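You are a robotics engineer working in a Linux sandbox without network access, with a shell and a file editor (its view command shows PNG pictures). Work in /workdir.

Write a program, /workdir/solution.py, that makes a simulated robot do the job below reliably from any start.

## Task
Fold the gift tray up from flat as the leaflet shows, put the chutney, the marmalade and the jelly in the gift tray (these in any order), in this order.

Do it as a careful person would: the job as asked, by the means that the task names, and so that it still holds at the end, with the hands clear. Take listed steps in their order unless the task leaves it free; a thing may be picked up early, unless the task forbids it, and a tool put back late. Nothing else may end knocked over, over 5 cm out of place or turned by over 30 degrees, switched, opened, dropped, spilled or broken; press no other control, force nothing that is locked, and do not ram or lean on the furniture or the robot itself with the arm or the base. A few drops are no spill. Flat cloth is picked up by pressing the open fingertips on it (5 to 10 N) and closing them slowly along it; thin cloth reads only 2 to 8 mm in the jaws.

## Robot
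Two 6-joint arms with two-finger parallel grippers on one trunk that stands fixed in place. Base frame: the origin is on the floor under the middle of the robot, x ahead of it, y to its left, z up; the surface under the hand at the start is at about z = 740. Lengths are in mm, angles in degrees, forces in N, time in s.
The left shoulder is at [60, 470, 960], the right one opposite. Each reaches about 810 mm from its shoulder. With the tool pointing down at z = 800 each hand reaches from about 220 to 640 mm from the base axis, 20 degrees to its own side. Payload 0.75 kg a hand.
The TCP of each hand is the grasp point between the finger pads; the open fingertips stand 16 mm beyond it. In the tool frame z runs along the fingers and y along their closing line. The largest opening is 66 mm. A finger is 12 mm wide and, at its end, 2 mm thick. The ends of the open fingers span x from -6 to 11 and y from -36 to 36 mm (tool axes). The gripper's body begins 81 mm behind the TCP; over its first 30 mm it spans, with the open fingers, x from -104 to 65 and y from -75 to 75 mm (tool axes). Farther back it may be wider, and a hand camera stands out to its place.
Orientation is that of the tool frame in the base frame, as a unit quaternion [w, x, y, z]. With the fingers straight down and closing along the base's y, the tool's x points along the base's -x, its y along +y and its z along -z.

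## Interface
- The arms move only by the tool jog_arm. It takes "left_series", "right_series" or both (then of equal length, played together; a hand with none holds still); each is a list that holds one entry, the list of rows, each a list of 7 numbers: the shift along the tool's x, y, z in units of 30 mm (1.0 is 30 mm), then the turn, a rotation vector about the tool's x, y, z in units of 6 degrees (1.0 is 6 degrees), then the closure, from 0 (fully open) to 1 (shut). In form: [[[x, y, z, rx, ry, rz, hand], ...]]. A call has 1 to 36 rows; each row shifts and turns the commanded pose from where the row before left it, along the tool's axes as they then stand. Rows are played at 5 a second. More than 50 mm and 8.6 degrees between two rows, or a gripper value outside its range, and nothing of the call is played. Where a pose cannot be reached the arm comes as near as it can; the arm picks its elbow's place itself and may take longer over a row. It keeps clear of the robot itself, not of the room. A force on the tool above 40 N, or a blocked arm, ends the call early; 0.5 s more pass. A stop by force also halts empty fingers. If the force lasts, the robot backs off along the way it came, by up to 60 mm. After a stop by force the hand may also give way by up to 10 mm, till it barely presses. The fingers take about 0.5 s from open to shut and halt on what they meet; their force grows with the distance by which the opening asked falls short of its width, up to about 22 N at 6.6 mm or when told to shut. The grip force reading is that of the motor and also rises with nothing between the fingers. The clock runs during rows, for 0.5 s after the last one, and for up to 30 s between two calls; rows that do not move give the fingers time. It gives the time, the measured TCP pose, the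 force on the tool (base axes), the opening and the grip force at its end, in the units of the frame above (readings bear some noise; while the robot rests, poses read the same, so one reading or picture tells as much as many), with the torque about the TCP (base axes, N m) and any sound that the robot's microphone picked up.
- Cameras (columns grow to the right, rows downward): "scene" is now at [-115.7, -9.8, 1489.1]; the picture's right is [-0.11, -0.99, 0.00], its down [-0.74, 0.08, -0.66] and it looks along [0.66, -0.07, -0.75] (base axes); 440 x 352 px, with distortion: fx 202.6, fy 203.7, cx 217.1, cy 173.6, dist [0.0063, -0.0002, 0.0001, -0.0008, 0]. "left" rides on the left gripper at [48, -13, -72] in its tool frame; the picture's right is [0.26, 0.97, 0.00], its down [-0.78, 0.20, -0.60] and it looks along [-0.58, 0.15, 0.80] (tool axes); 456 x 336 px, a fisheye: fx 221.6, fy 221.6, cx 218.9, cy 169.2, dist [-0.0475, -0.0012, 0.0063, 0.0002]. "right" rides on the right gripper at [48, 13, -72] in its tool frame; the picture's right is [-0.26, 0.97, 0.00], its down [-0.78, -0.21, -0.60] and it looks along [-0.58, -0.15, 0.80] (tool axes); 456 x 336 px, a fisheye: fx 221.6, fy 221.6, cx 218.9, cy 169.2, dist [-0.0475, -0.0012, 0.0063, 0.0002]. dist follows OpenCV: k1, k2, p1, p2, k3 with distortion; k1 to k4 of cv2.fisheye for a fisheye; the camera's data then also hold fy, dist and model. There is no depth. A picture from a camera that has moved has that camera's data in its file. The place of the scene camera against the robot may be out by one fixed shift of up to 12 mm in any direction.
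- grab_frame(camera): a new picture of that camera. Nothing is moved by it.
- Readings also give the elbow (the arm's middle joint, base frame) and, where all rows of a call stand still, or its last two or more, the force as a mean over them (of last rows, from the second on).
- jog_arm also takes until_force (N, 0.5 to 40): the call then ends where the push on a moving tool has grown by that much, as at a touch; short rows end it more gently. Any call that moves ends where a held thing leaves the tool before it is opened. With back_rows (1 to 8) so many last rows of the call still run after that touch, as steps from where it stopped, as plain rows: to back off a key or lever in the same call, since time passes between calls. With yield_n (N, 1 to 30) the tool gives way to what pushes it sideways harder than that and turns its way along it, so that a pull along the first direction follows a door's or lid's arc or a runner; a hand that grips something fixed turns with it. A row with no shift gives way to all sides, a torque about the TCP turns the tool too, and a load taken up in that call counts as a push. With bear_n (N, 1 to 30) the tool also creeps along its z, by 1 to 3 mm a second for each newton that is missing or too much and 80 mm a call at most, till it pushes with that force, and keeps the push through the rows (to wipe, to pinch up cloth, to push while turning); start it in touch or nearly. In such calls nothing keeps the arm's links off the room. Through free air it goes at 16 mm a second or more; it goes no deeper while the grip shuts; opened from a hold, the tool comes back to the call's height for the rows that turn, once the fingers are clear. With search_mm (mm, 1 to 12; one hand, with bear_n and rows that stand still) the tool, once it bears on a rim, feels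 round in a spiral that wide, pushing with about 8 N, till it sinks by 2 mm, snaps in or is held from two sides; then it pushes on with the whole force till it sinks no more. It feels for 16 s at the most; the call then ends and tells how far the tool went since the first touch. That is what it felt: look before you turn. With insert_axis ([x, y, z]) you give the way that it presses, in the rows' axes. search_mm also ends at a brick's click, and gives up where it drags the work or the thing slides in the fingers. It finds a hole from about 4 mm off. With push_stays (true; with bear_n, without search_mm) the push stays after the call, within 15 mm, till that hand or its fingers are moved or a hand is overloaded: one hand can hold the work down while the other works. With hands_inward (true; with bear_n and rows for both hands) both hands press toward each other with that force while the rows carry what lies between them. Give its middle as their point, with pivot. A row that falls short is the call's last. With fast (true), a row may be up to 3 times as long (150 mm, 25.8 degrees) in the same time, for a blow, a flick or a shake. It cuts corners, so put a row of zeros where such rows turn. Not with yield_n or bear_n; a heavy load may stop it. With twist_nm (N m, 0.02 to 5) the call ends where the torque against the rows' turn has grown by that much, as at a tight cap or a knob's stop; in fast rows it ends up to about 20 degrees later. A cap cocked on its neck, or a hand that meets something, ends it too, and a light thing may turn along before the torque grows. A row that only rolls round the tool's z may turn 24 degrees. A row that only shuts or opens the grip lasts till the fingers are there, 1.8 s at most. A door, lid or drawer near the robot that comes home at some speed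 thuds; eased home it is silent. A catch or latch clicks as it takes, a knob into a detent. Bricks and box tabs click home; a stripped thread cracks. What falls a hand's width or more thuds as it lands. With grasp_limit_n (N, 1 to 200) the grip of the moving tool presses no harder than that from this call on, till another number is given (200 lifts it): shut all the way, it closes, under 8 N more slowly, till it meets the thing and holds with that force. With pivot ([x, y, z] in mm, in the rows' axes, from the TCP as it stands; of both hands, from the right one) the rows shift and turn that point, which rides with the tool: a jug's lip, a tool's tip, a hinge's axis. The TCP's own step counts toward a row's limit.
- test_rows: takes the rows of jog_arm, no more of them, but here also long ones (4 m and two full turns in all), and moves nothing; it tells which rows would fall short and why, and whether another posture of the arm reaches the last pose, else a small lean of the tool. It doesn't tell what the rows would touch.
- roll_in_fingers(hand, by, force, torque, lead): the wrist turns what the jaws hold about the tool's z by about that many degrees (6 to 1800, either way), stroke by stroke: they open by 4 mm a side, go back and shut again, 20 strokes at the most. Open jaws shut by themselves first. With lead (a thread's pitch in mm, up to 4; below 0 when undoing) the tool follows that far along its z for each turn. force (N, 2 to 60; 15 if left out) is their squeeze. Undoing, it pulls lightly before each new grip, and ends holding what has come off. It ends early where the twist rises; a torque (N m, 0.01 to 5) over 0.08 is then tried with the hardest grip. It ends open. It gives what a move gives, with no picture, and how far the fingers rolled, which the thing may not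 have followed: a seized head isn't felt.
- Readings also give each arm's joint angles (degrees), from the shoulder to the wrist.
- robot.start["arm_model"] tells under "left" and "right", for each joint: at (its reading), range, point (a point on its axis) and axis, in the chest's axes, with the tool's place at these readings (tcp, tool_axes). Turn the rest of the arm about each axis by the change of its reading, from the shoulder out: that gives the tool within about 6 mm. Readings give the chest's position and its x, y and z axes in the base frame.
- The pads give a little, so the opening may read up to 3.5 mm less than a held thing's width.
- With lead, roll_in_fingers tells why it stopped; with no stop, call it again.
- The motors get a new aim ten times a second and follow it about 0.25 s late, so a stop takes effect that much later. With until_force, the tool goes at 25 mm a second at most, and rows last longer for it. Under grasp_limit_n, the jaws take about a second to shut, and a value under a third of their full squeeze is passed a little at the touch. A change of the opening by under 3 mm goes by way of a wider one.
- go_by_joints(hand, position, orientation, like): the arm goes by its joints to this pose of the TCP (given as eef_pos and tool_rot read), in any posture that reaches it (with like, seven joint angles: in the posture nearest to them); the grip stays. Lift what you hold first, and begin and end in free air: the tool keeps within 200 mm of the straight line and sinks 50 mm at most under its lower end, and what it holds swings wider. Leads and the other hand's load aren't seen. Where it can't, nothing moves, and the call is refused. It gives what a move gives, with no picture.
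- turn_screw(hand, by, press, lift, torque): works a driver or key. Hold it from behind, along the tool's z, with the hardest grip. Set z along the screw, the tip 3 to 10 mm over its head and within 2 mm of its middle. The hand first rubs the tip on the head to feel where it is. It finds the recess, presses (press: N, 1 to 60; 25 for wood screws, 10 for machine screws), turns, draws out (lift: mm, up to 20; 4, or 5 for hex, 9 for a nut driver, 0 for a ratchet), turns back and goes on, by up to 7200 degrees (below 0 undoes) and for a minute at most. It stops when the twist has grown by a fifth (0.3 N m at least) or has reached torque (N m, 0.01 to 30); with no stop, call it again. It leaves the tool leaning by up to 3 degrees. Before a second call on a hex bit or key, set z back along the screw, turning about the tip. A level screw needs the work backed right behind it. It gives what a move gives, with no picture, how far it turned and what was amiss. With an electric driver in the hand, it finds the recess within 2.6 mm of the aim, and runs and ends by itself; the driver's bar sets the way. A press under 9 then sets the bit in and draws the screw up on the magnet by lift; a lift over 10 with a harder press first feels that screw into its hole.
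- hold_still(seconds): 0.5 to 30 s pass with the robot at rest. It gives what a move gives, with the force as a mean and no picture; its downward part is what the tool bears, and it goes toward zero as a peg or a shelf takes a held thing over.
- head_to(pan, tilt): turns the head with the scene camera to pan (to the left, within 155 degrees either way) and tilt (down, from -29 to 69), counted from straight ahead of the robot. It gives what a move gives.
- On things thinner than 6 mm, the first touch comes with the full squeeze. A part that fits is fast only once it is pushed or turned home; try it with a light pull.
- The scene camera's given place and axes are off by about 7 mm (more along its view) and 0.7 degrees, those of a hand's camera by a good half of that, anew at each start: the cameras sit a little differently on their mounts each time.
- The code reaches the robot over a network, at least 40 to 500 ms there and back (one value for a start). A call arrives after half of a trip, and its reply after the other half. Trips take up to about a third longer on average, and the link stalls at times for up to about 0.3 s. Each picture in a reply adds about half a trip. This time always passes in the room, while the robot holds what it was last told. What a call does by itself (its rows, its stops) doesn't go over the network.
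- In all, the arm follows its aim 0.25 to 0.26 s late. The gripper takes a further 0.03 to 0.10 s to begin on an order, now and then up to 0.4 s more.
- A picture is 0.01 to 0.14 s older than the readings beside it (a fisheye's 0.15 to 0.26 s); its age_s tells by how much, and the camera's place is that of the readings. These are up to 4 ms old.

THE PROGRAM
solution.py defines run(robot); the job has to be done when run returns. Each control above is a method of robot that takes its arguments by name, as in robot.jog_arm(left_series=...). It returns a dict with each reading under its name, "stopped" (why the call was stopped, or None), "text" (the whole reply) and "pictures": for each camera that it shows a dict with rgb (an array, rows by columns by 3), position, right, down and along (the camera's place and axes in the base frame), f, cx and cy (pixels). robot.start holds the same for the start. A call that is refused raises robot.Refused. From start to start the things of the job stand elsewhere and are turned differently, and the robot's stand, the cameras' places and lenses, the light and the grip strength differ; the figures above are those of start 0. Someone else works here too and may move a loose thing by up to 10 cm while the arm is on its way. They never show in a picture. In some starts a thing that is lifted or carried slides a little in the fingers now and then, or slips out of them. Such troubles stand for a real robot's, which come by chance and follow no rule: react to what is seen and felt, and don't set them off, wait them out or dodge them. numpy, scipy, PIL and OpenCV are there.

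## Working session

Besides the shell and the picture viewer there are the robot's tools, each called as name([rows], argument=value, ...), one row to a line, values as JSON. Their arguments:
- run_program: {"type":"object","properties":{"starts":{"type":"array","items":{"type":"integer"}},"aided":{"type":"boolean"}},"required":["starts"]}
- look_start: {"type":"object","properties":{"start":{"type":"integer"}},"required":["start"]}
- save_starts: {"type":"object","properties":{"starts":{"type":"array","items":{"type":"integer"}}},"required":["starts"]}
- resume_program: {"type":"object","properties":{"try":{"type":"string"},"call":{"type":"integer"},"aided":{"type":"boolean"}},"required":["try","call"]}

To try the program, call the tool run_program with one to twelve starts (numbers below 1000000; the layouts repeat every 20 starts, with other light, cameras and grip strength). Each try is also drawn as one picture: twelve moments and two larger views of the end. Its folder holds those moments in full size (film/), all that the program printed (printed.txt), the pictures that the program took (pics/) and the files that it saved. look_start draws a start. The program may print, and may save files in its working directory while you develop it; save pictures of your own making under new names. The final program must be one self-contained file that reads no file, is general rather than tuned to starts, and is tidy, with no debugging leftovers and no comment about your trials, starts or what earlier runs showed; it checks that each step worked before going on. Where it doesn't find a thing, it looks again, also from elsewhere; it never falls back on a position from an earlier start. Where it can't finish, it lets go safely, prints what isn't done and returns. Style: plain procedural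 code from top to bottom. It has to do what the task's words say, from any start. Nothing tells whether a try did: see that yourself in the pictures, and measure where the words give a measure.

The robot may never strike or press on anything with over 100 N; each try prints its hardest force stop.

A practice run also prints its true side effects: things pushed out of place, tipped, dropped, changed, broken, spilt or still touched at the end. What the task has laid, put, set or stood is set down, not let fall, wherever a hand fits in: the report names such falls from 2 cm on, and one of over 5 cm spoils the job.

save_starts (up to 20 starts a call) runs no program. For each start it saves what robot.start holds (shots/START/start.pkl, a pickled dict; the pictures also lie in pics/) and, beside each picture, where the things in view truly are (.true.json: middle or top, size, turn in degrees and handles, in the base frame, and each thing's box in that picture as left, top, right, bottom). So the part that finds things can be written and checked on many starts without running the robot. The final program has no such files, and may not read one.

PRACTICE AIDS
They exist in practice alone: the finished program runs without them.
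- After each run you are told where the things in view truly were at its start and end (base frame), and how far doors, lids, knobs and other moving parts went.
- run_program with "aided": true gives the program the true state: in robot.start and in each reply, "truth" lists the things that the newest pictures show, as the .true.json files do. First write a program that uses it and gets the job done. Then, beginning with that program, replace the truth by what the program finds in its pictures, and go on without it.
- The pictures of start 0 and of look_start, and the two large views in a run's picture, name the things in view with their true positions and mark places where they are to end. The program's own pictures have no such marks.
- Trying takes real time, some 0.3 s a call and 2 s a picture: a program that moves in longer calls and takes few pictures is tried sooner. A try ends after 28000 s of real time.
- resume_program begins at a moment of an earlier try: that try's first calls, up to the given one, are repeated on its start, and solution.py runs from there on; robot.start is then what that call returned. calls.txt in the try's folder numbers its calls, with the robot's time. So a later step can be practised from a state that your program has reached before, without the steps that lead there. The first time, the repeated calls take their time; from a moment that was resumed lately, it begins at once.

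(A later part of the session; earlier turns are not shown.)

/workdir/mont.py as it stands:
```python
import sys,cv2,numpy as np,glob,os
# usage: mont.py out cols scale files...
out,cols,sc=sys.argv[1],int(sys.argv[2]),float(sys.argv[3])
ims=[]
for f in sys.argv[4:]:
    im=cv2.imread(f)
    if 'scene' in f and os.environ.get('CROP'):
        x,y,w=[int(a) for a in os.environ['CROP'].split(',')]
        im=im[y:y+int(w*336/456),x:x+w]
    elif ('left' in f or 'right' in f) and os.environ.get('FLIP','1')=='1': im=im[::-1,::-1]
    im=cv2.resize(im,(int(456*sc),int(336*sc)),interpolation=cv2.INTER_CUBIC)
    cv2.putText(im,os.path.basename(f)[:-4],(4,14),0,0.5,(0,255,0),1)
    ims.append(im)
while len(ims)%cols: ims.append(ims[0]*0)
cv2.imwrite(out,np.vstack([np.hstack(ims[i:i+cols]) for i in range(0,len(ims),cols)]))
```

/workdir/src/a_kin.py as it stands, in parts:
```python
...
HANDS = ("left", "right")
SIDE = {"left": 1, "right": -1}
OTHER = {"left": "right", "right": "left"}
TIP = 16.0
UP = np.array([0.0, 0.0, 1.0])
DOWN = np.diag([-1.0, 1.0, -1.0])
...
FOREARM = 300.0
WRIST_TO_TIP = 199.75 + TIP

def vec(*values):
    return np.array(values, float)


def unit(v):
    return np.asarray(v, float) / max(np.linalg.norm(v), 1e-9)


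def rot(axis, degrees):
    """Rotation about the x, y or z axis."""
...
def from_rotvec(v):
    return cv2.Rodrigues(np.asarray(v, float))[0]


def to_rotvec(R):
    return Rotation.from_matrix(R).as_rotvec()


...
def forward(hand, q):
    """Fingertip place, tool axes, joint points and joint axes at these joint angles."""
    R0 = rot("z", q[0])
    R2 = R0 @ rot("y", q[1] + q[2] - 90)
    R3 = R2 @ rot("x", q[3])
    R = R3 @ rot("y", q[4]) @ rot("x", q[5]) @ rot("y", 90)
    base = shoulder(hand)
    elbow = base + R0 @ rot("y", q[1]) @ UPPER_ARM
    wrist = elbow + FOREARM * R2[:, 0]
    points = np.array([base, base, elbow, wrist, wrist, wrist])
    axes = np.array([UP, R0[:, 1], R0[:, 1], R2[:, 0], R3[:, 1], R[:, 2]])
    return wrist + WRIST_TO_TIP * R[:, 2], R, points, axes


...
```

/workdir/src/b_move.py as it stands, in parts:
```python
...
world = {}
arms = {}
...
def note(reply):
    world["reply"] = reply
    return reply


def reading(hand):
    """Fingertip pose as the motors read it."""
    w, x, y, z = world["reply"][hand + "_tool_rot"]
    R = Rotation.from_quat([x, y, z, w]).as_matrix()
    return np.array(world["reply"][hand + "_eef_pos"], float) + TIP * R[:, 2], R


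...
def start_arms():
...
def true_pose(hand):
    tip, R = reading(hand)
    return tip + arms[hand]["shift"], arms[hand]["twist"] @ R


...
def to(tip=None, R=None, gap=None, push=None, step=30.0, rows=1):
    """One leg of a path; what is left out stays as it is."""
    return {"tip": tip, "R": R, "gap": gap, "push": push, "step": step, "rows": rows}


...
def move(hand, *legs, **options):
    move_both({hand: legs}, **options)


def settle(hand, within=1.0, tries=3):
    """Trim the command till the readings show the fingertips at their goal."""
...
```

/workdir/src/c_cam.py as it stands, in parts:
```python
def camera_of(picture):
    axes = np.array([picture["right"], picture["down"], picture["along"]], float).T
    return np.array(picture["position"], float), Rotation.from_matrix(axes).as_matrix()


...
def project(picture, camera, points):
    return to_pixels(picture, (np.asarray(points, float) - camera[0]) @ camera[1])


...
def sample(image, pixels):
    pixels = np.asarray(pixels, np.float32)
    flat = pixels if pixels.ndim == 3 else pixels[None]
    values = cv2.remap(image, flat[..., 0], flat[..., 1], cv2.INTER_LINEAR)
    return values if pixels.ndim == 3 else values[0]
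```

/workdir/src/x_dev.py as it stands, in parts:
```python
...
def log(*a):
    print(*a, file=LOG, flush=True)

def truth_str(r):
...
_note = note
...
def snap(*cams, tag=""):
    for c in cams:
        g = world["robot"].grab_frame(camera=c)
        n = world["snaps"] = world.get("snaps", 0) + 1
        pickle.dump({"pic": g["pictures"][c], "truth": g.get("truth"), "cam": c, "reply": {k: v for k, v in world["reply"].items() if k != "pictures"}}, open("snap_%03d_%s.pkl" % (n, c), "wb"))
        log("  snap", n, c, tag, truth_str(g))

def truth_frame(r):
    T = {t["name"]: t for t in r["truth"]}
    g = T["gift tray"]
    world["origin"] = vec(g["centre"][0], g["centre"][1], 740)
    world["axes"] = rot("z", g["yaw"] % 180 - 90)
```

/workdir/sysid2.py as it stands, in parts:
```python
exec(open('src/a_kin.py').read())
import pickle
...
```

View /workdir/v/a.png

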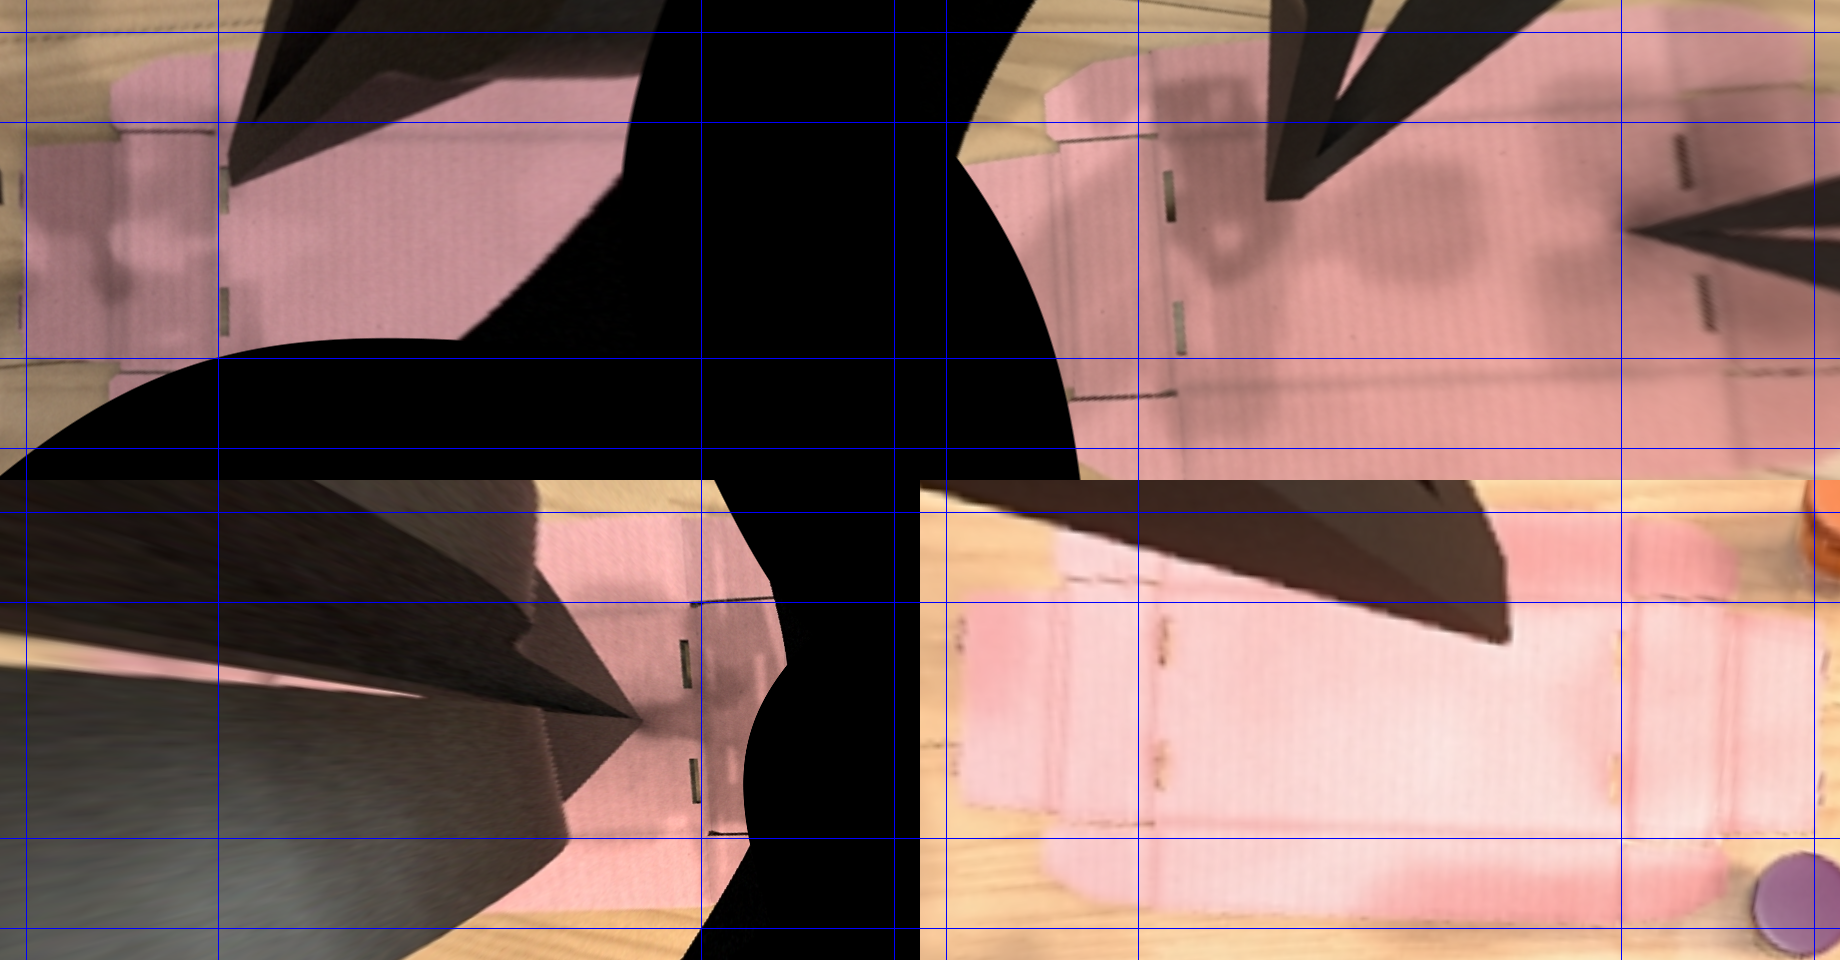

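```bash
cd /workdir; cat > src/d_model.py <<'E'


# The tray's axes: x across it, away from the robot; y along it, to the left; z up from the table.
HALF_WIDTH, HALF_LENGTH, EAR_CREASE = 59.0, 120.8, 117.3
WALL, RIM, INNER, CARD = 45.0, 6.8, 44.0, 1.6
SIGNS = (-1, 1)
CREASES = ([("wall", sx) for sx in SIGNS] + [("ear", sx, sy) for sx in SIGNS for sy in SIGNS]
           + [(name, sy) for sy in SIGNS for name in ("outer", "rim", "inner")])
SHAPES = {"floor": [(-59, -120.8), (59, -120.8), (59, 120.8), (-59, 120.8)],
          "wall": [(0, -117.3), (45, -117.3), (45, 117.3), (0, 117.3)],
          "ear": [(0, 3), (48, 3), (51.5, 6.5), (51.5, 26), (29, 41.5), (0, 43.5)],
          "outer": [(0, -60), (45, -60), (45, 60), (0, 60)],
          "rim": [(0, -57), (6.8, -57), (6.8, 57), (0, 57)],
          "inner": [(0, -57), (44, -57), (44, 57), (0, 57)]}


def panels(angles):
    """Origin, outward axis and axis along the crease of the floor and of each crease's panel."""
    found = {("floor",): (vec(0, 0, CARD / 2), vec(1, 0, 0), vec(0, 1, 0))}
    a = dict(zip(CREASES, np.radians(angles)))
    for sx in SIGNS:
        c, s = np.cos(a["wall", sx]), np.sin(a["wall", sx])
        origin, rise, inward = vec(sx * HALF_WIDTH, 0, CARD / 2), vec(sx * c, 0, s), vec(-sx * s, 0, c)
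        found["wall", sx] = origin, rise, vec(0, 1, 0)
        for sy in SIGNS:
            out = vec(0, sy, 0) * np.cos(a["ear", sx, sy]) + inward * np.sin(a["ear", sx, sy])
            found["ear", sx, sy] = origin + vec(0, sy * EAR_CREASE, 0), out, rise
    for sy in SIGNS:
        origin, turned = vec(0, sy * HALF_LENGTH, CARD / 2), 0.0
        for name, length in (("outer", WALL), ("rim", RIM), ("inner", INNER)):
            turned += a[name, sy]
            out = vec(0, sy * np.cos(turned), np.sin(turned))
            found[name, sy] = origin, out, vec(1, 0, 0)
            origin = origin + length * out
    return np.array([found[key] for key in [("floor",)] + CREASES])


def edge_marks():
    """Points along the panels' edges: panel number, place on the panel, outward normal."""
    marks = []
    for number, key in enumerate([("floor",)] + CREASES):
        shape = np.array(SHAPES[key[0]], float)
        for a, b in zip(shape, np.roll(shape, -1, 0)):
            n = int(np.linalg.norm(b - a) / 4.5)
            d = unit(b - a)
            marks += [(number, *(a + (b - a) * (i + 0.5) / n), d[1], -d[0]) for i in range(n)]
    return np.array(marks)


MARKS = edge_marks()


def corners(angles):
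    return [frame[0] + np.array(SHAPES[key[0]]) @ frame[1:] for frame, key in zip(panels(angles), [("floor",)] + CREASES)]


def silhouette(picture, camera, angles):
    mask = np.zeros(picture["rgb"].shape[:2], np.uint8)
    t = np.linspace(0, 1, 12, endpoint=False)[None, :, None]
    for shape in corners(angles):
        ring = (shape[:, None] * (1 - t) + np.roll(shape, -1, 0)[:, None] * t).reshape(-1, 3)
        cv2.fillPoly(mask, [np.round(project(picture, camera, ring) * 8).astype(np.int32)], 1, shift=3)
    return mask


def colours(picture):
    """Per pixel: how pink it is (wood 0, card about 1), and whether it is bright enough to tell."""
    if "pink" not in picture:
        r, g, b = cv2.split(cv2.GaussianBlur(picture["rgb"].astype(np.float32), (0, 0), 0.8))
        light = (r + g + b) / 3
        pink = (0.8 * r + 1.2 * b - 2 * g) / (3 * light + 15)
        picture["light"] = light / np.percentile(light, 85)
        picture["pink"] = (pink + 0.035) / 0.14
    return picture["pink"], picture["light"]


def outline_matches(picture, camera, angles, reach):
    """Where the card's outline is seen near where the model puts it."""
    pink, light = colours(picture)
    frames = panels(angles)[MARKS[:, 0].astype(int)]
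    points = frames[:, 0] + MARKS[:, 1:2] * frames[:, 1] + MARKS[:, 2:3] * frames[:, 2]
    pixels = project(picture, camera, points)
    along = project(picture, camera, points + 0.5 * (MARKS[:, 3:4] * frames[:, 2] - MARKS[:, 4:5] * frames[:, 1])) - pixels
    normals = along[:, ::-1] * [1, -1] / np.maximum(np.linalg.norm(along, axis=1, keepdims=True), 1e-6)
    outward = project(picture, camera, points + 0.5 * (MARKS[:, 3:4] * frames[:, 1] + MARKS[:, 4:5] * frames[:, 2])) - pixels
    normals *= np.where(np.sum(normals * outward, 1) < 0, -1, 1)[:, None]
    lifted = project(picture, camera, points + CARD / 2 * np.cross(frames[:, 1], frames[:, 2])) - pixels
    face = np.sign(np.sum(lifted * normals, 1))
    pixels = pixels + face[:, None] * lifted
    mask = silhouette(picture, camera, angles).astype(np.float32)
    free = (sample(mask, pixels + 2.5 * normals) < 0.2) & (sample(mask, pixels + 5 * normals) < 0.2)
    free &= sample(mask, pixels + 2.5 * normals + 8 * outward) < 0.2
    steps = np.arange(-reach - 4, reach + 5)
    lines = pixels[:, None] + steps[None, :, None] * normals[:, None]
    profile = sample(np.clip(pink, 0, 0.9), lines)
    darkest = cv2.erode(sample(light, lines), np.ones((1, 9), np.uint8))
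    drop = cv2.filter2D(profile, -1, vec(0.2, 0.4, 0.4, 0, -0.4, -0.4, -0.2)[None])
    score = np.where((darkest > 0.36) & (np.abs(steps) <= reach), drop * (1 - 0.3 * np.abs(steps) / reach), 0)
    best = np.clip(np.argmax(score, 1), 1, len(steps) - 2)
    before, peak, after = [drop[np.arange(len(best)), best + i] for i in (-1, 0, 1)]
    offset = steps[best] + np.clip(0.5 * (after - before) / np.maximum(2 * peak - before - after, 1e-3), -1, 1)
    seen = free & (score.max(1) > 0.25)
    visible = free & (darkest[:, reach + 4] > 0.36)
    return {"marks": MARKS[seen], "face": face[seen], "normals": normals[seen], "visible": MARKS[visible | seen, 0].astype(int),
            "pixels": (pixels + offset[:, None] * normals)[seen]}


def outline_errors(picture, camera, angles, found):
    marks = found["marks"]
    frames = panels(angles)[marks[:, 0].astype(int)]
    points = (frames[:, 0] + marks[:, 1:2] * frames[:, 1] + marks[:, 2:3] * frames[:, 2]
              + CARD / 2 * found["face"][:, None] * np.cross(frames[:, 1], frames[:, 2]))
    return np.sum((project(picture, camera, points) - found["pixels"]) * found["normals"], 1)


def fit_outline(picture, camera, angles, doubt, reaches=(24, 16, 10, 6, 4, 3, 3)):
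    """Camera pose (tray axes) and crease angles that lay the model on the picture; doubt: how far each may be off."""
    def unpack(x):
        x = x * doubt
        return (camera[0] + x[:3], from_rotvec(np.radians(x[3:6])) @ camera[1]), angles + x[6:]

    x = np.zeros(len(doubt))
    for reach in reaches:
        found = outline_matches(picture, *unpack(x), reach)
        for _ in range(3):
            error = outline_errors(picture, *unpack(x), found)
            J = np.array([(outline_errors(picture, *unpack(x + 0.01 * e), found) - error) / 0.01 if d else 0 * error
                          for e, d in zip(np.eye(len(x)), doubt)]).T
            weight = 1 / (1 + (error / (0.25 * reach)) ** 2) / (0.5 * reach) ** 2
            H = J.T @ (J * weight[:, None]) + np.eye(len(x))
            x = x - np.linalg.solve(H, J.T @ (weight * error) + x)
    good = np.abs(outline_errors(picture, *unpack(x), found)) < 1.5
    return {"camera": unpack(x)[0], "angles": unpack(x)[1], "good": good.sum(), "share": good.sum() / max(len(found["visible"]), 1),
            "doubt": doubt * np.sqrt(np.diag(np.linalg.inv(H))), "found": found}
E
cat > rect.py <<'E'
for f in 'a_kin b_move c_cam d_model'.split(): exec(open(f'src/{f}.py').read())
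import pickle,json,time
np.set_printoptions(precision=1,suppress=True,linewidth=200)
def load(f):
    p=json.load(open(f+'.json'));p['rgb']=cv2.imread(f+'.png')[:,:,::-1];return p
out=[]
S=lambda n:pickle.load(open(f'runs/005_start18/snap_{n}.pkl','rb'))['pic']
for p,o,yaw in [(load('runs/003_start0/pics/033_left'),(491,-93),-4.4),(S('015_left'),(420,-13),13.3),(S('017_left'),(420,-13),13.3),(pickle.load(open('shots/12/start.pkl','rb'))['pictures']['right'],(406,22),-4.3)]:
    c=camera_of(p);A=rot('z',yaw);c=(A.T@(c[0]-[*o,740]),A.T@c[1])
    t=time.time();F=fit_outline(p,c,np.zeros(12),np.r_[15,15,10,4,4,4,np.zeros(12)])
    print(time.time()-t,F['camera'][0]-c[0],np.degrees(to_rotvec(F['camera'][1]@c[1].T)),F['good'],F['share'],F['doubt'][:6])
    X,Y=np.mgrid[120:-120:-0.5,230:-230:-0.5]
    P=np.stack([X,Y,X*0+1.5],-1)
    im=sample(p['rgb'][:,:,::-1].copy(),project(p,F['camera'],P))
    for s in corners(np.zeros(12)):
        for a,b in zip(s,np.roll(s,-1,0)):
            for t in np.linspace(0,1,int(np.linalg.norm(a-b)/3)+2):
                q=a+(b-a)*t;im[int(round((120-q[0])*2)),int(round((230-q[1])*2))]=(255,0,0)
    out.append(im)
cv2.imwrite('v/a.png',np.vstack([np.hstack(out[:2]),np.hstack(out[2:])]))
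cv2.imwrite('v/b.png',cv2.resize(np.hstack([o[:260,:260] for o in out[:3]]),None,fx=2,fy=2,interpolation=0))
E
python3 rect.py
```

```text
0.0956122875213623 [ 1.5 -8.2  6.1] [ 0.9 -0.6 -1. ] 54 0.7397260273972602 [6.  3.4 3.  1.  1.8 0.8]
0.08967351913452148 [ 5.3 -3.9 -6.3] [ 3.2 -2.1 -4. ] 171 0.9144385026737968 [1.5 1.1 0.7 0.2 0.4 0.1]
0.09048247337341309 [ 0.8 -5.2 -8.4] [ 3.5 -1.8 -2.4] 170 0.9714285714285714 [1.6 1.2 1.6 0.2 0.4 0.1]
0.0981898307800293 [-5.2  5.2  0.2] [-0.4 -0.8  1.6] 188 0.9082125603864735 [5.7 4.3 4.  0.5 0.9 0.2]
```

View /workdir/v/b.png

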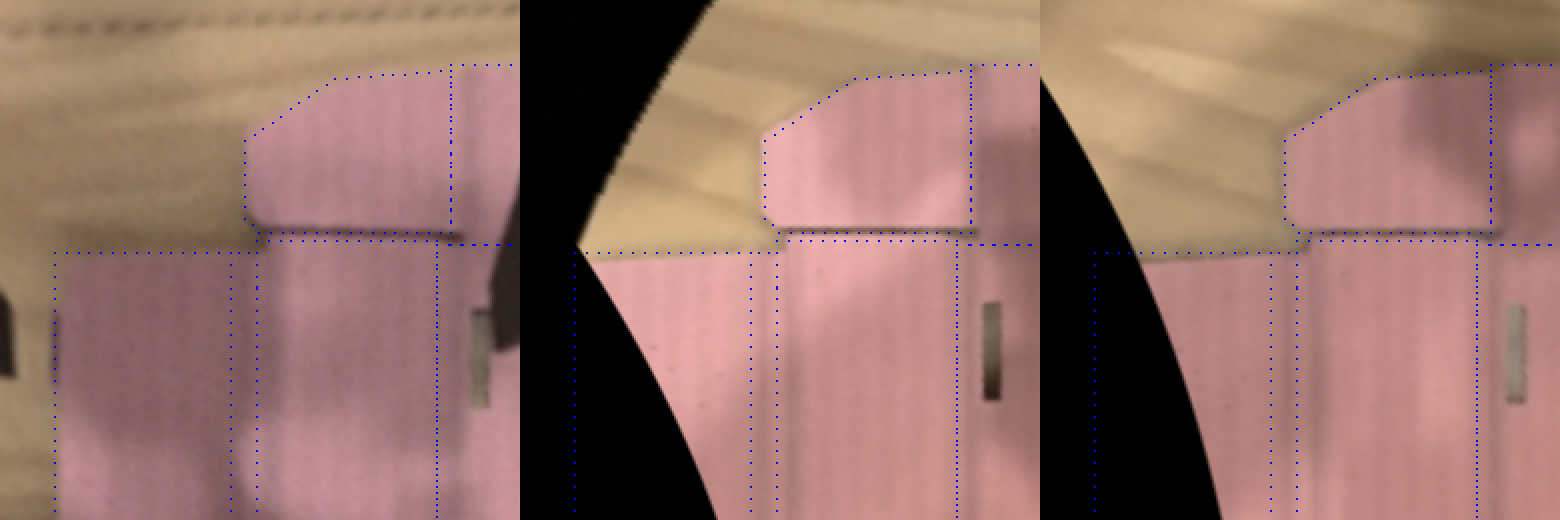

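```bash
cd /workdir; cat > fing.py <<'E'
for f in 'a_kin b_move c_cam d_model'.split(): exec(open(f'src/{f}.py').read())
import pickle
np.set_printoptions(precision=3,suppress=True,linewidth=200)
rows=[]
for h in HANDS:
  for sy in (-1,1):
    ims=[]
    for i in range(20):
        s=pickle.load(open(f'shots/{i}/start.pkl','rb'));note(s)
        p=s['pictures'][h];tip,R=reading(h);c=camera_of(p);c=(R.T@(c[0]-tip),R.T@c[1])
        if i<2 and sy<0:print(c[0],c[1].T.ravel(),p['f'],p['cx'],p['cy'],p['dist'])
        Z,X=np.mgrid[-90:8:0.25,-30:35:0.25]
        im=sample(p['rgb'][:,:,::-1].copy(),project(p,c,np.stack([X,X*0+33*sy,Z],-1)))
        im=(255*(im/255.)**.55).astype(np.uint8)
        im[::40,::4]=(0,255,0);im[::4,::40]=(0,255,0);im[360,::2]=(0,0,255);im[::2,120]=(0,0,255)
        ims.append(im)
    rows.append(np.hstack(ims[:2]+[np.mean(ims,0).astype(np.uint8)]))
cv2.imwrite('v/a.png',np.vstack([np.hstack(rows[:2]),np.hstack(rows[2:])]))
E
python3 fing.py
```

```text
[ 48.369 -12.632 -88.795] [ 0.255  0.967 -0.001 -0.776  0.204 -0.597 -0.577  0.153  0.802] 221.6 218.9 169.2 [-0.048 -0.001  0.006  0.   ]
[ 48.37  -12.776 -88.87 ] [ 0.255  0.967 -0.001 -0.776  0.204 -0.596 -0.576  0.153  0.803] 221.6 218.9 169.2 [-0.048 -0.001  0.006  0.   ]
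[ 48.138  12.967 -88.472] [-0.257  0.966  0.    -0.775 -0.206 -0.597 -0.577 -0.154  0.802] 221.6 218.9 169.2 [-0.048 -0.001  0.006  0.   ]
[ 48.43   13.358 -88.427] [-0.257  0.966  0.002 -0.775 -0.205 -0.598 -0.577 -0.155  0.802] 221.6 218.9 169.2 [-0.048 -0.001  0.006  0.   ]
```

View /workdir/v/a.png

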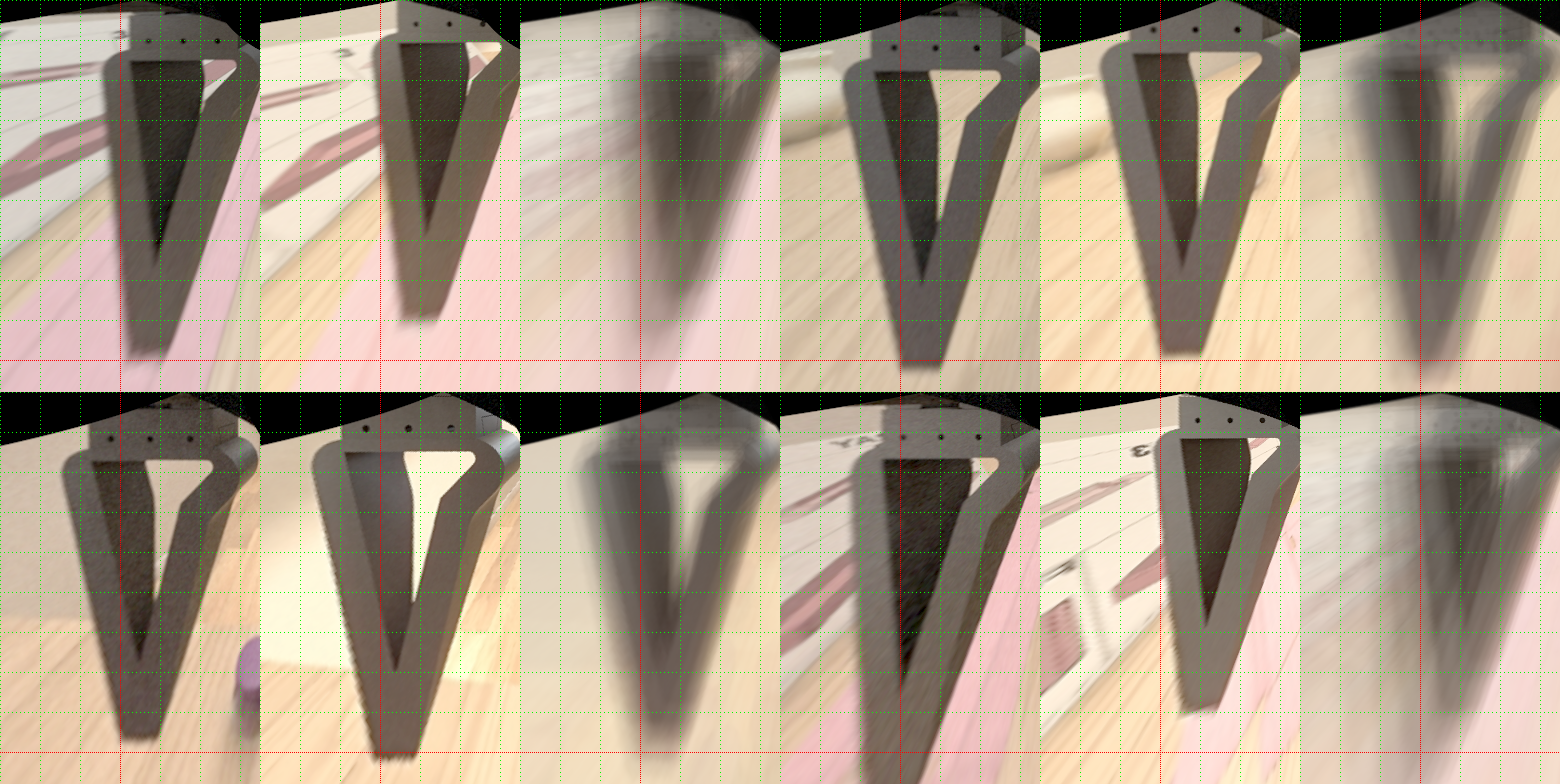

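```bash
cd /workdir; cat > fing2.py <<'E'
for f in 'a_kin b_move c_cam d_model'.split(): exec(open(f'src/{f}.py').read())
import pickle
from scipy.optimize import minimize
np.set_printoptions(precision=2,suppress=True,linewidth=200)
data=[]
for h in HANDS:
    for i in range(20):
        s=pickle.load(open(f'shots/{i}/start.pkl','rb'));note(s)
        p=s['pictures'][h];tip,R=reading(h);c=camera_of(p);c=(R.T@(c[0]-tip),R.T@c[1])
        data.append((p,c))
def model(m):
    poly=np.array([[m[0],33,-62],[m[1],33,m[5]],[m[2],33+m[6],m[5]],[m[3],m[4],-45]])
    P=[];D=[]
    for sy in SIGNS:
        for k,n in enumerate((20,8,20)):
            a,b=poly[k]*[1,sy,1],poly[k+1]*[1,sy,1]
            for t in (np.arange(n)+1)/(n+1): P.append(a+(b-a)*t);D.append(unit(b-a)*sy)
    return np.array(P),np.array(D)
def score(p,c,shifts,P,D,blur):
    key='l%s'%blur
    if key not in p: p[key]=cv2.GaussianBlur(np.clip(colours(p)[1],0.25,0.7),(0,0),blur)
    px=project(p,c,P[None]-shifts[:,None]);d=project(p,c,P+D)-project(p,c,P)
    n=d[:,::-1]*[1,-1]/np.linalg.norm(d,axis=1,keepdims=True)
    return (sample(p[key],px+(blur+.7)*n)-sample(p[key],px-(blur+.7)*n)).mean(1)
def cal(p,c,P,D):
    best=np.zeros(3)
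    for step,blur in ((2,3),(0.6,1.5),(0.15,.8)):
        g=best+np.mgrid[-5:6,-5:6,-5:6].reshape(3,-1).T*step
        s=score(p,c,g,P,D,blur);best=g[np.argmax(s)]
    return best,s.max()
m=np.array([-13,0,10.5,22,55,0,1.])
for it in range(6):
    P,D=model(m);r=[cal(p,c,P,D) for p,c in data];S=np.array([a for a,b in r])
    print(m,S[:20].mean(0),S[20:].mean(0),S.std(0),np.mean([b for a,b in r]),np.min([b for a,b in r]))
    S=S-S.mean(0)*[1,0,1]
    m=minimize(lambda m:-sum(score(p,c,s[None],*model(m),3 if it<2 else 1.5)[0] for (p,c),s in zip(data,S)),m,method='Powell',options=dict(xtol=.02,ftol=1e-4)).x
ims=[]
for k in (0,1,12,22,29,36):
    p,c=data[k];im=cv2.resize(p['rgb'][:,:,::-1],None,fx=1.3,fy=1.3)
    for q in project(p,c,P-r[k][0]): cv2.circle(im,tuple(np.round((q+.5)*1.3-.5).astype(int)),1,(0,255,0),-1)
    ims.append(im)
cv2.imwrite('v/a.png',np.vstack([np.hstack(ims[:3]),np.hstack(ims[3:])]))
E
python3 fing2.py
```

```text
[-13.    0.   10.5  22.   55.    0.    1. ] [1.6  2.14 6.43] [1.32 0.46 4.78] [3.33 2.87 4.23] 0.19766244 0.17948873
[-12.28  -0.85   8.63  17.97  52.57  -1.18   0.4 ] [ 0.47  1.9  -0.48] [-0.42  0.14  0.14] [3.29 2.74 3.74] 0.30191097 0.262174
[-11.93  -0.83   8.63  17.93  52.55  -1.18   0.4 ] [ 0.53  1.88 -0.72] [-0.37  0.11 -0.03] [3.28 2.73 3.74] 0.3009736 0.26024613
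[-12.44  -0.69   9.2   18.05  51.99  -1.8   -0.3 ] [ 0.45  1.92 -0.36] [-0.43  0.06  0.26] [3.25 2.72 3.71] 0.30858082 0.2695954
[-12.38  -0.68   9.22  18.04  51.98  -1.81  -0.3 ] [ 0.47  1.91 -0.42] [-0.42  0.05  0.25] [3.24 2.72 3.71] 0.30849457 0.26890966
[-12.37  -0.68   9.22  18.04  51.93  -1.81  -0.3 ] [ 0.46  1.91 -0.4 ] [-0.44  0.04  0.27] [3.24 2.72 3.71] 0.3085043 0.26854998
```

View /workdir/v/a.png

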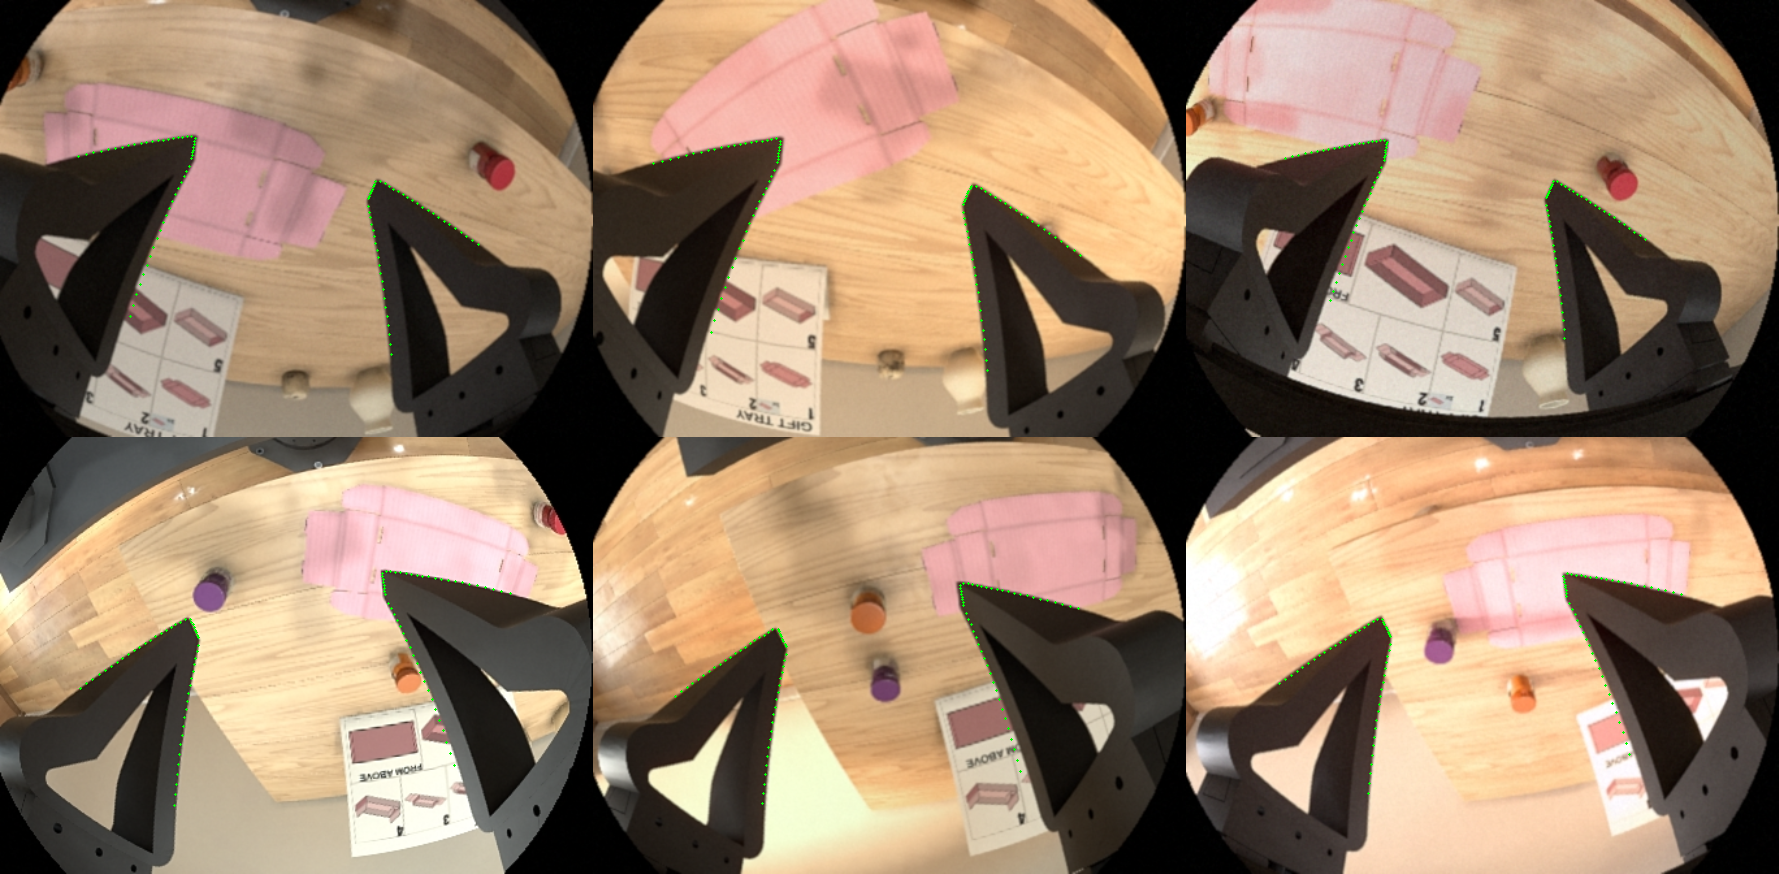

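```bash
cd /workdir; python3 - <<'E'
import re
s=open('src/a_kin.py').read()
s=s.replace("TIP = 16.0","TIP = np.array([4.3, 0.0, 16.0])").replace("WRIST_TO_TIP = 199.75 + TIP","WRIST_TO_TIP = TIP + [0, 0, 199.75]")
s=s.replace("WRIST_TO_TIP * R[:, 2]","R @ WRIST_TO_TIP")
open('src/a_kin.py','w').write(s)
s=open('src/b_move.py').read()
s=re.sub(r"TIP \* (\w+)\[:, 2\]",r"\1 @ TIP",s)
open('src/b_move.py','w').write(s)
E
cat > src/e_look.py <<'E'


FINGER_EDGE = np.array([[-16.7, 33, -62], [-5, 33, -1.8], [4.9, 32.7, -1.8], [13.7, 52, -45]])


def calibrate_camera(hand, picture):
    """The camera's pose on the gripper, from where the open fingers show in its picture."""
    tip, R = reading(hand)
    place, axes = camera_of(picture)
    camera = (R.T @ (place - tip), R.T @ axes)
    points, ways = [], []
    for sy in SIGNS:
        edge = FINGER_EDGE * [1, sy, 1]
        for a, b, n in zip(edge, edge[1:], (20, 8, 20)):
            points += [a + (b - a) * (i + 1) / (n + 1) for i in range(n)]
            ways += [sy * unit(b - a)] * n
    points = np.array(points)
    along = project(picture, camera, points + ways) - project(picture, camera, points)
    normals = along[:, ::-1] * [1, -1] / np.linalg.norm(along, axis=1, keepdims=True)
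    best = np.zeros(3)
    for step, blur in ((2, 3), (0.6, 1.5), (0.15, 0.8)):
        light = cv2.GaussianBlur(np.clip(colours(picture)[1], 0.25, 0.7), (0, 0), blur)
        shifts = best + step * np.mgrid[-6:7, -6:7, -6:7].reshape(3, -1).T
        pixels = project(picture, camera, points - shifts[:, None])
        contrast = sample(light, pixels + (blur + 0.7) * normals) - sample(light, pixels - (blur + 0.7) * normals)
        best = shifts[np.argmax(contrast.mean(1))]
    arms[hand]["camera"] = (camera[0] + best, camera[1])


def at(x, y, z):
    return world["origin"] + world["axes"] @ vec(x, y, z)


def facing(spin, lean_x=0.0, lean_y=0.0):
    """Tool axes: spun about the vertical, the body leaning toward the tray's x and y."""
    return world["axes"] @ rot("y", lean_x) @ rot("x", -lean_y) @ rot("z", spin) @ DOWN
E
cat > src/x_look.py <<'E'

def true_angles(r):
    T = {t["name"]: t for t in r.get("truth", [])}
    truth_str(r)
    N, F, L, R = ("front", "back", "left", "right") if world["flip"] else ("back", "front", "right", "left")
    A = world.setdefault("angles", np.zeros(12))
    for i, k in enumerate(CREASES):
        if k[0] == "wall": n = (N if k[1] < 0 else F) + " wall"
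        elif k[0] == "ear": n = (R if k[2] < 0 else L) + " " + (N if k[1] < 0 else F) + " ear"
        else: n = (R if k[1] < 0 else L) + {"outer": " outer wall", "rim": " wall top", "inner": " inner wall"}[k[0]]
        if "gift tray " + n in T: A[i] = T["gift tray " + n]["now"]
    return A

def look(hand, apply=True):
    arm = arms[hand]
    g = world["robot"].grab_frame(camera=hand)
    picture = g["pictures"][hand]
    n = world["snaps"] = world.get("snaps", 0) + 1
    truth_frame(g)
    tip, R = true_pose(hand)
    A, o = world["axes"], world["origin"]
    cam = (A.T @ (tip + R @ arm["camera"][0] - o), A.T @ R @ arm["camera"][1])
    pickle.dump({"pic": picture, "truth": g.get("truth"), "cam": hand, "mount": arm["camera"], "angles": true_angles(g), "reply": {k: v for k, v in world["reply"].items() if k != "pictures"}}, open("snap_%03d_%s.pkl" % (n, hand), "wb"))
    F = fit_outline(picture, cam, true_angles(g), np.r_[10, 10, 8, 3, 3, 3, np.zeros(12)])
    R1 = A @ F["camera"][1] @ arm["camera"][1].T
    tip1 = o + A @ F["camera"][0] - R1 @ arm["camera"][0]
    t0, R0 = reading(hand)
    w = world["reply"][hand + "_width"] / 2
    log("  look", n, hand, "shift", tip1 - t0, "twist", np.degrees(to_rotvec(R1 @ R0.T)), F["good"], "%.2f" % F["share"], "tips", A.T @ (tip1 - w * R1[:, 1] - o), A.T @ (tip1 + w * R1[:, 1] - o))
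    if apply:
        gt, gR = arm["goal"]
        arm["goal"] = (gt - arm["shift"] + tip1 - t0, R1 @ R0.T @ arm["twist"].T @ gR)
        arm["shift"], arm["twist"] = tip1 - t0, R1 @ R0.T

def begin(robot):
    world["robot"] = robot
    _note(robot.start)
    truth_frame(robot.start)
    cams = {}
    for h in HANDS:
        arms[h] = {}
        calibrate_camera(h, robot.start["pictures"][h]); cams[h] = arms[h]["camera"]
    start_arms()
    for h in HANDS: arms[h]["camera"] = cams[h]

def brief(tag, hand):
    r = world["reply"]
    p, R = true_pose(hand)
    T = {t["name"]: t for t in r["truth"]}.get("gift tray", {})
    log("#%d %s %s w%.1f g%.0f | %s y%.0f t%s |" % (world["calls"], tag, (world["axes"].T @ (p - world["origin"])).round().astype(int), r[hand + "_width"], r[hand + "_finger_force"], np.array(T.get("centre", [0]), int), T.get("yaw", 0) % 180 - 90, T.get("tilt")),
        " ".join("%s=%.0f" % (n, a) for n, a in zip("N F nr nl fr fl Ro Rr Ri Lo Lr Li".split(), true_angles(r)) if abs(a) > 1))
E
cat > src/e2.py <<'E'

def pinch(hand, sx, y, force, press):
    R = facing(-90 * SIDE[hand], 0, 10 * SIDE[hand] * 0)
    move(hand, to(at(sx * 78, y, 70), R, 66), to(at(sx * 78, y, 30), step=15), to(rows=2))
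    look(hand)
    move(hand, to(at(sx * 78, y, 8), R, step=8), to(rows=2)); settle(hand)
    look(hand)
    move(hand, to(at(sx * 78, y, 4), R, step=8)); settle(hand)
    move(hand, to(at(sx * 78, y, 0.5), step=2), to(push=-press * UP, rows=3)); brief("down", hand)
    look(hand, False)
    move(hand, to(gap=0), to(rows=10), grasp_limit_n=force); brief("shut", hand)
    look(hand, False)
    w = world["reply"][hand + "_width"]
    p = arms[hand]["goal"][0]
    X = sx * world["axes"][:, 0]
    A = p - (w / 2 + 1) * X
    for a in (3, 6, 10, 15, 20, 25):
        Rr = from_rotvec(-sx * np.radians(a) * world["axes"][:, 1])
        move(hand, to(A + Rr @ (p - A), Rr @ R, rows=3)); brief("roll %d" % a, hand)
        if a in (10, 25): look(hand, False)
    move(hand, to(gap=66, rows=3), to(push=0 * UP, rows=2), to(at(sx * 90, y, 70), R, step=10), grasp_limit_n=200); brief("off", hand)

def run(robot):
    begin(robot)
    pinch("left", 1, 80, 5, 10)
    pinch("left", -1, 80, 8, 14)
    snap("left", "scene")
E
cat > mk.sh <<'E'
cat src/a_kin.py src/b_move.py src/c_cam.py src/d_model.py src/e_look.py src/x_dev.py src/x_look.py src/$1.py > solution.py
E
sh mk.sh e2
```

```text
(no output)
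```

run_program(starts=[18], aided=true)

```text
start 18: the program ran to its end; ended at 70 s after 51 calls; force stops 0; side effects: none; picture: runs/006_start18/film.png
truly, at the start (base frame, mm): gift tray middle [411.0, -17.0, 741.0], turned 106.0 degrees; chutney middle [375.0, 279.0, 771.0], turned -169.0 degrees; gift tray inside top [407.0, -19.0, 743.0], turned 106.0 degrees; marmalade middle [282.0, -239.0, 771.0], turned -169.0 degrees; jelly middle [401.0, -389.0, 771.0], turned -66.0 degrees; gift tray right outer wall middle [371.0, 120.0, 741.0], turned to 0.0 degrees (shut 90.0, open 0.0); gift tray right wall top middle [364.0, 145.0, 741.0], turned to -0.0 degrees (shut 90.0, open 0.0); gift tray right back ear middle [294.0, 97.0, 741.0], turned to -0.0 degrees (shut 90.0, open 0.0); gift tray right inner wall middle [356.0, 169.0, 741.0], turned to -0.0 degrees (shut 90.0, open 0.0); gift tray right front ear middle [448.0, 142.0, 741.0], turned to 0.0 degrees (shut 90.0, open 0.0); gift tray left back ear middle [374.0, -177.0, 741.0], turned to 0.0 degrees (shut 90.0, open 0.0); gift tray back wall middle [332.0, -40.0, 741.0], turned to -0.0 degrees (shut 90.0, open 0.0); gift tray left inner wall middle [465.0, -204.0, 741.0], turned to -0.0 degrees (shut 90.0, open 0.0); gift tray left wall top middle [458.0, -180.0, 741.0], turned to -0.0 degrees (shut 90.0, open 0.0); gift tray left outer wall middle [451.0, -155.0, 741.0], turned to 0.0 degrees (shut 90.0, open 0.0); gift tray front wall middle [489.0, 5.0, 741.0], turned to -0.0 degrees (shut 90.0, open 0.0)
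truly, at the end (base frame, mm): gift tray middle [413.0, -21.0, 741.0], turned 106.0 degrees; chutney middle [375.0, 279.0, 771.0], turned -169.0 degrees; gift tray inside top [409.0, -22.0, 743.0], turned 106.0 degrees; marmalade middle [282.0, -239.0, 771.0], turned -169.0 degrees; jelly middle [401.0, -389.0, 771.0], turned -66.0 degrees; gift tray right back ear middle [296.0, 94.0, 742.0], turned to 0.5 degrees (shut 90.0, open 0.0); gift tray back wall middle [335.0, -44.0, 742.0], turned to 0.4 degrees (shut 90.0, open 0.0); gift tray right outer wall middle [373.0, 117.0, 742.0], turned to 0.8 degrees (shut 90.0, open 0.0); gift tray right wall top middle [366.0, 142.0, 742.0], turned to -0.0 degrees (shut 90.0, open 0.0); gift tray right inner wall middle [358.0, 166.0, 743.0], turned to -0.0 degrees (shut 90.0, open 0.0); gift tray right front ear middle [450.0, 139.0, 742.0], turned to 0.2 degrees (shut 90.0, open 0.0); gift tray front wall middle [492.0, 2.0, 742.0], turned to 0.2 degrees (shut 90.0, open 0.0); gift tray left back ear middle [376.0, -181.0, 742.0], turned to 0.6 degrees (shut 90.0, open 0.0); gift tray left outer wall middle [453.0, -159.0, 742.0], turned to 0.3 degrees (shut 90.0, open 0.0); gift tray left wall top middle [461.0, -184.0, 742.0], turned to -0.1 degrees (shut 90.0, open 0.0); gift tray left front ear middle [530.0, -136.0, 742.0], turned to 0.4 degrees (shut 90.0, open 0.0)
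truly, parts that move: gift tray right outer wall turns from 90 (shut) to 0 (open) degrees: 0 at the start, 0 to 0.8 on the way, 0.8 at the end; gift tray right wall top turns from 90 (shut) to 0 (open) degrees: -0 at the start, -0 to -0 on the way, -0 at the end; gift tray right back ear turns from 90 (shut) to 0 (open) degrees: -0 at the start, -0 to 0.5 on the way, 0.5 at the end; gift tray right inner wall turns from 90 (shut) to 0 (open) degrees: -0 at the start, -0 to -0 on the way, -0 at the end; gift tray right front ear turns from 90 (shut) to 0 (open) degrees: 0 at the start, 0 to 0.3 on the way, 0.2 at the end; gift tray left back ear turns from 90 (shut) to 0 (open) degrees: 0 at the start, 0 to 0.6 on the way, 0.6 at the end; gift tray back wall turns from 90 (shut) to 0 (open) degrees: -0 at the start, -0 to 0.4 on the way, 0.4 at the end; gift tray left inner wall turns from 90 (shut) to 0 (open) degrees: -0 at the start, -0 to -0 on the way, -0 at the end
```

```bash
cd /workdir; d=$(ls -d runs/* | tail -1); cat $d/log.txt; CROP=100,70,170 python3 mont.py v/a.png 4 0.9 $(ls $d/pics/*.png | tail -n +6)
```

```text
  look 1 left shift [ 3.2  3.7 -5.1] twist [ 3.3 -1.4 -4.7] 117 0.94 tips [49.4 84.1 25.1] [115.1  78.8  27.6]
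  look 2 left shift [ 3.1  1.3 -6.1] twist [ 3.3 -1.2 -5.1] 113 0.98 tips [44.5 78.3  5.6] [110.4  77.6   5.7]
#12 down [79 80  0] w65.6 g0 | [411 -17 741] y16 t0 | 
  look 3 left shift [ 3.2  1.2 -6.3] twist [ 3.4 -1.5 -5.2] 111 0.98 tips [46.  80.4 -0.6] [111.6  79.8  -0.1]
#13 shut [64 77 -1] w2.6 g4 | [424 -17 741] y15 t0 | 
  look 4 left shift [ 3.6 -1.3 -4.6] twist [ 3.7 -1.6 -5.3] 82 0.94 tips [48.3 79.   0.3] [50.9 78.9  0.3]
#14 roll 3 [53 82 -2] w0.0 g19 | [428 -16 741] y15 t0 | 
#15 roll 6 [54 83 -3] w0.0 g20 | [429 -16 741] y15 t0 | 
#16 roll 10 [56 85 -3] w0.0 g20 | [430 -15 741] y15 t0 | 
  look 5 left shift [ 5.1 -3.8 -2.8] twist [ 3.6 -1.8 -5.7] 68 0.97 tips [49.8 78.9  0.1] [49.8 78.9  0.1]
#17 roll 15 [49 86 -5] w0.0 g20 | [430 -15 741] y15 t0 | 
#18 roll 20 [50 87 -6] w0.0 g20 | [431 -15 741] y15 t0 | 
#19 roll 25 [51 88 -7] w0.0 g19 | [432 -15 741] y15 t0 | 
  look 6 left shift [ 7.2 -6.   0.4] twist [ 3.4 -2.2 -6. ] 55 0.98 tips [51.4 80.3 -0.1] [51.4 80.3 -0.1]
#20 off [92 81 71] w65.9 g0 | [421 -20 741] y16 t0 | 
  look 7 left shift [ 3.1 -3.1 -5.3] twist [ 3.6 -3.1 -5.5] 164 0.94 tips [-100.9   80.1   28.5] [-35.1  77.7  30.7]
  look 8 left shift [ 1.1  5.2 -4.8] twist [ 2.9 -2.8 -5.7] 154 0.94 tips [-110.4   89.3    8.8] [-44.5  88.    8.2]
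#29 down [-77  78   1] w65.6 g0 | [421 -20 741] y16 t0 | 
  look 9 left shift [ 0.7  6.  -4.3] twist [ 2.9 -2.9 -5.6] 146 0.94 tips [-109.6   79.7    0.7] [-44.   78.7   1.2]
#30 shut [-74  78   0] w59.8 g7 | [420 -20 741] y16 t0 | 
  look 10 left shift [ 0.  6. -4.] twist [ 2.9 -2.9 -5.6] 146 0.94 tips [-103.9   79.8    0.6] [-44.1  78.7   1.2]
#31 roll 3 [-68  78   2] w42.6 g1 | [418 -19 741] y16 t0 | 
#32 roll 6 [-64  79   3] w27.8 g1 | [414 -19 741] y16 t0 | 
#33 roll 10 [-64  80   4] w12.8 g1 | [408 -19 741] y17 t0 | 
  look 11 left shift [-2.3  6.7 -6.1] twist [ 2.9 -2.9 -5.6] 75 0.74 tips [-60.4  79.1   3.7] [-47.8  78.7   1.7]
#34 roll 15 [-53  78   4] w0.0 g15 | [401 -19 741] y17 t0 | 
#35 roll 20 [-53  78   5] w0.0 g15 | [399 -19 741] y17 t0 | 
#36 roll 25 [-53  78   7] w0.0 g14 | [399 -19 742] y17 t0 | 
  look 12 left shift [-1.   4.3 -8.9] twist [ 2.7 -1.9 -5.6] 53 0.90 tips [-46.   74.6   2.6] [-46.   74.6   2.6]
#37 off [-91  80  70] w65.9 g0 | [413 -21 741] y16 t0 | 
  snap 13 left  tray [413 -21 741] y16 t0 | N 0 F 0 | L ears 0 0 end 1 0 0 | R ears 1 0 end 0 0 ?
  snap 14 scene  tray [413 -21 741] y16 t0 | N 0 F 0 | L ears 0 0 end 1 0 0 | R ears 1 0 end 0 0 ?
```

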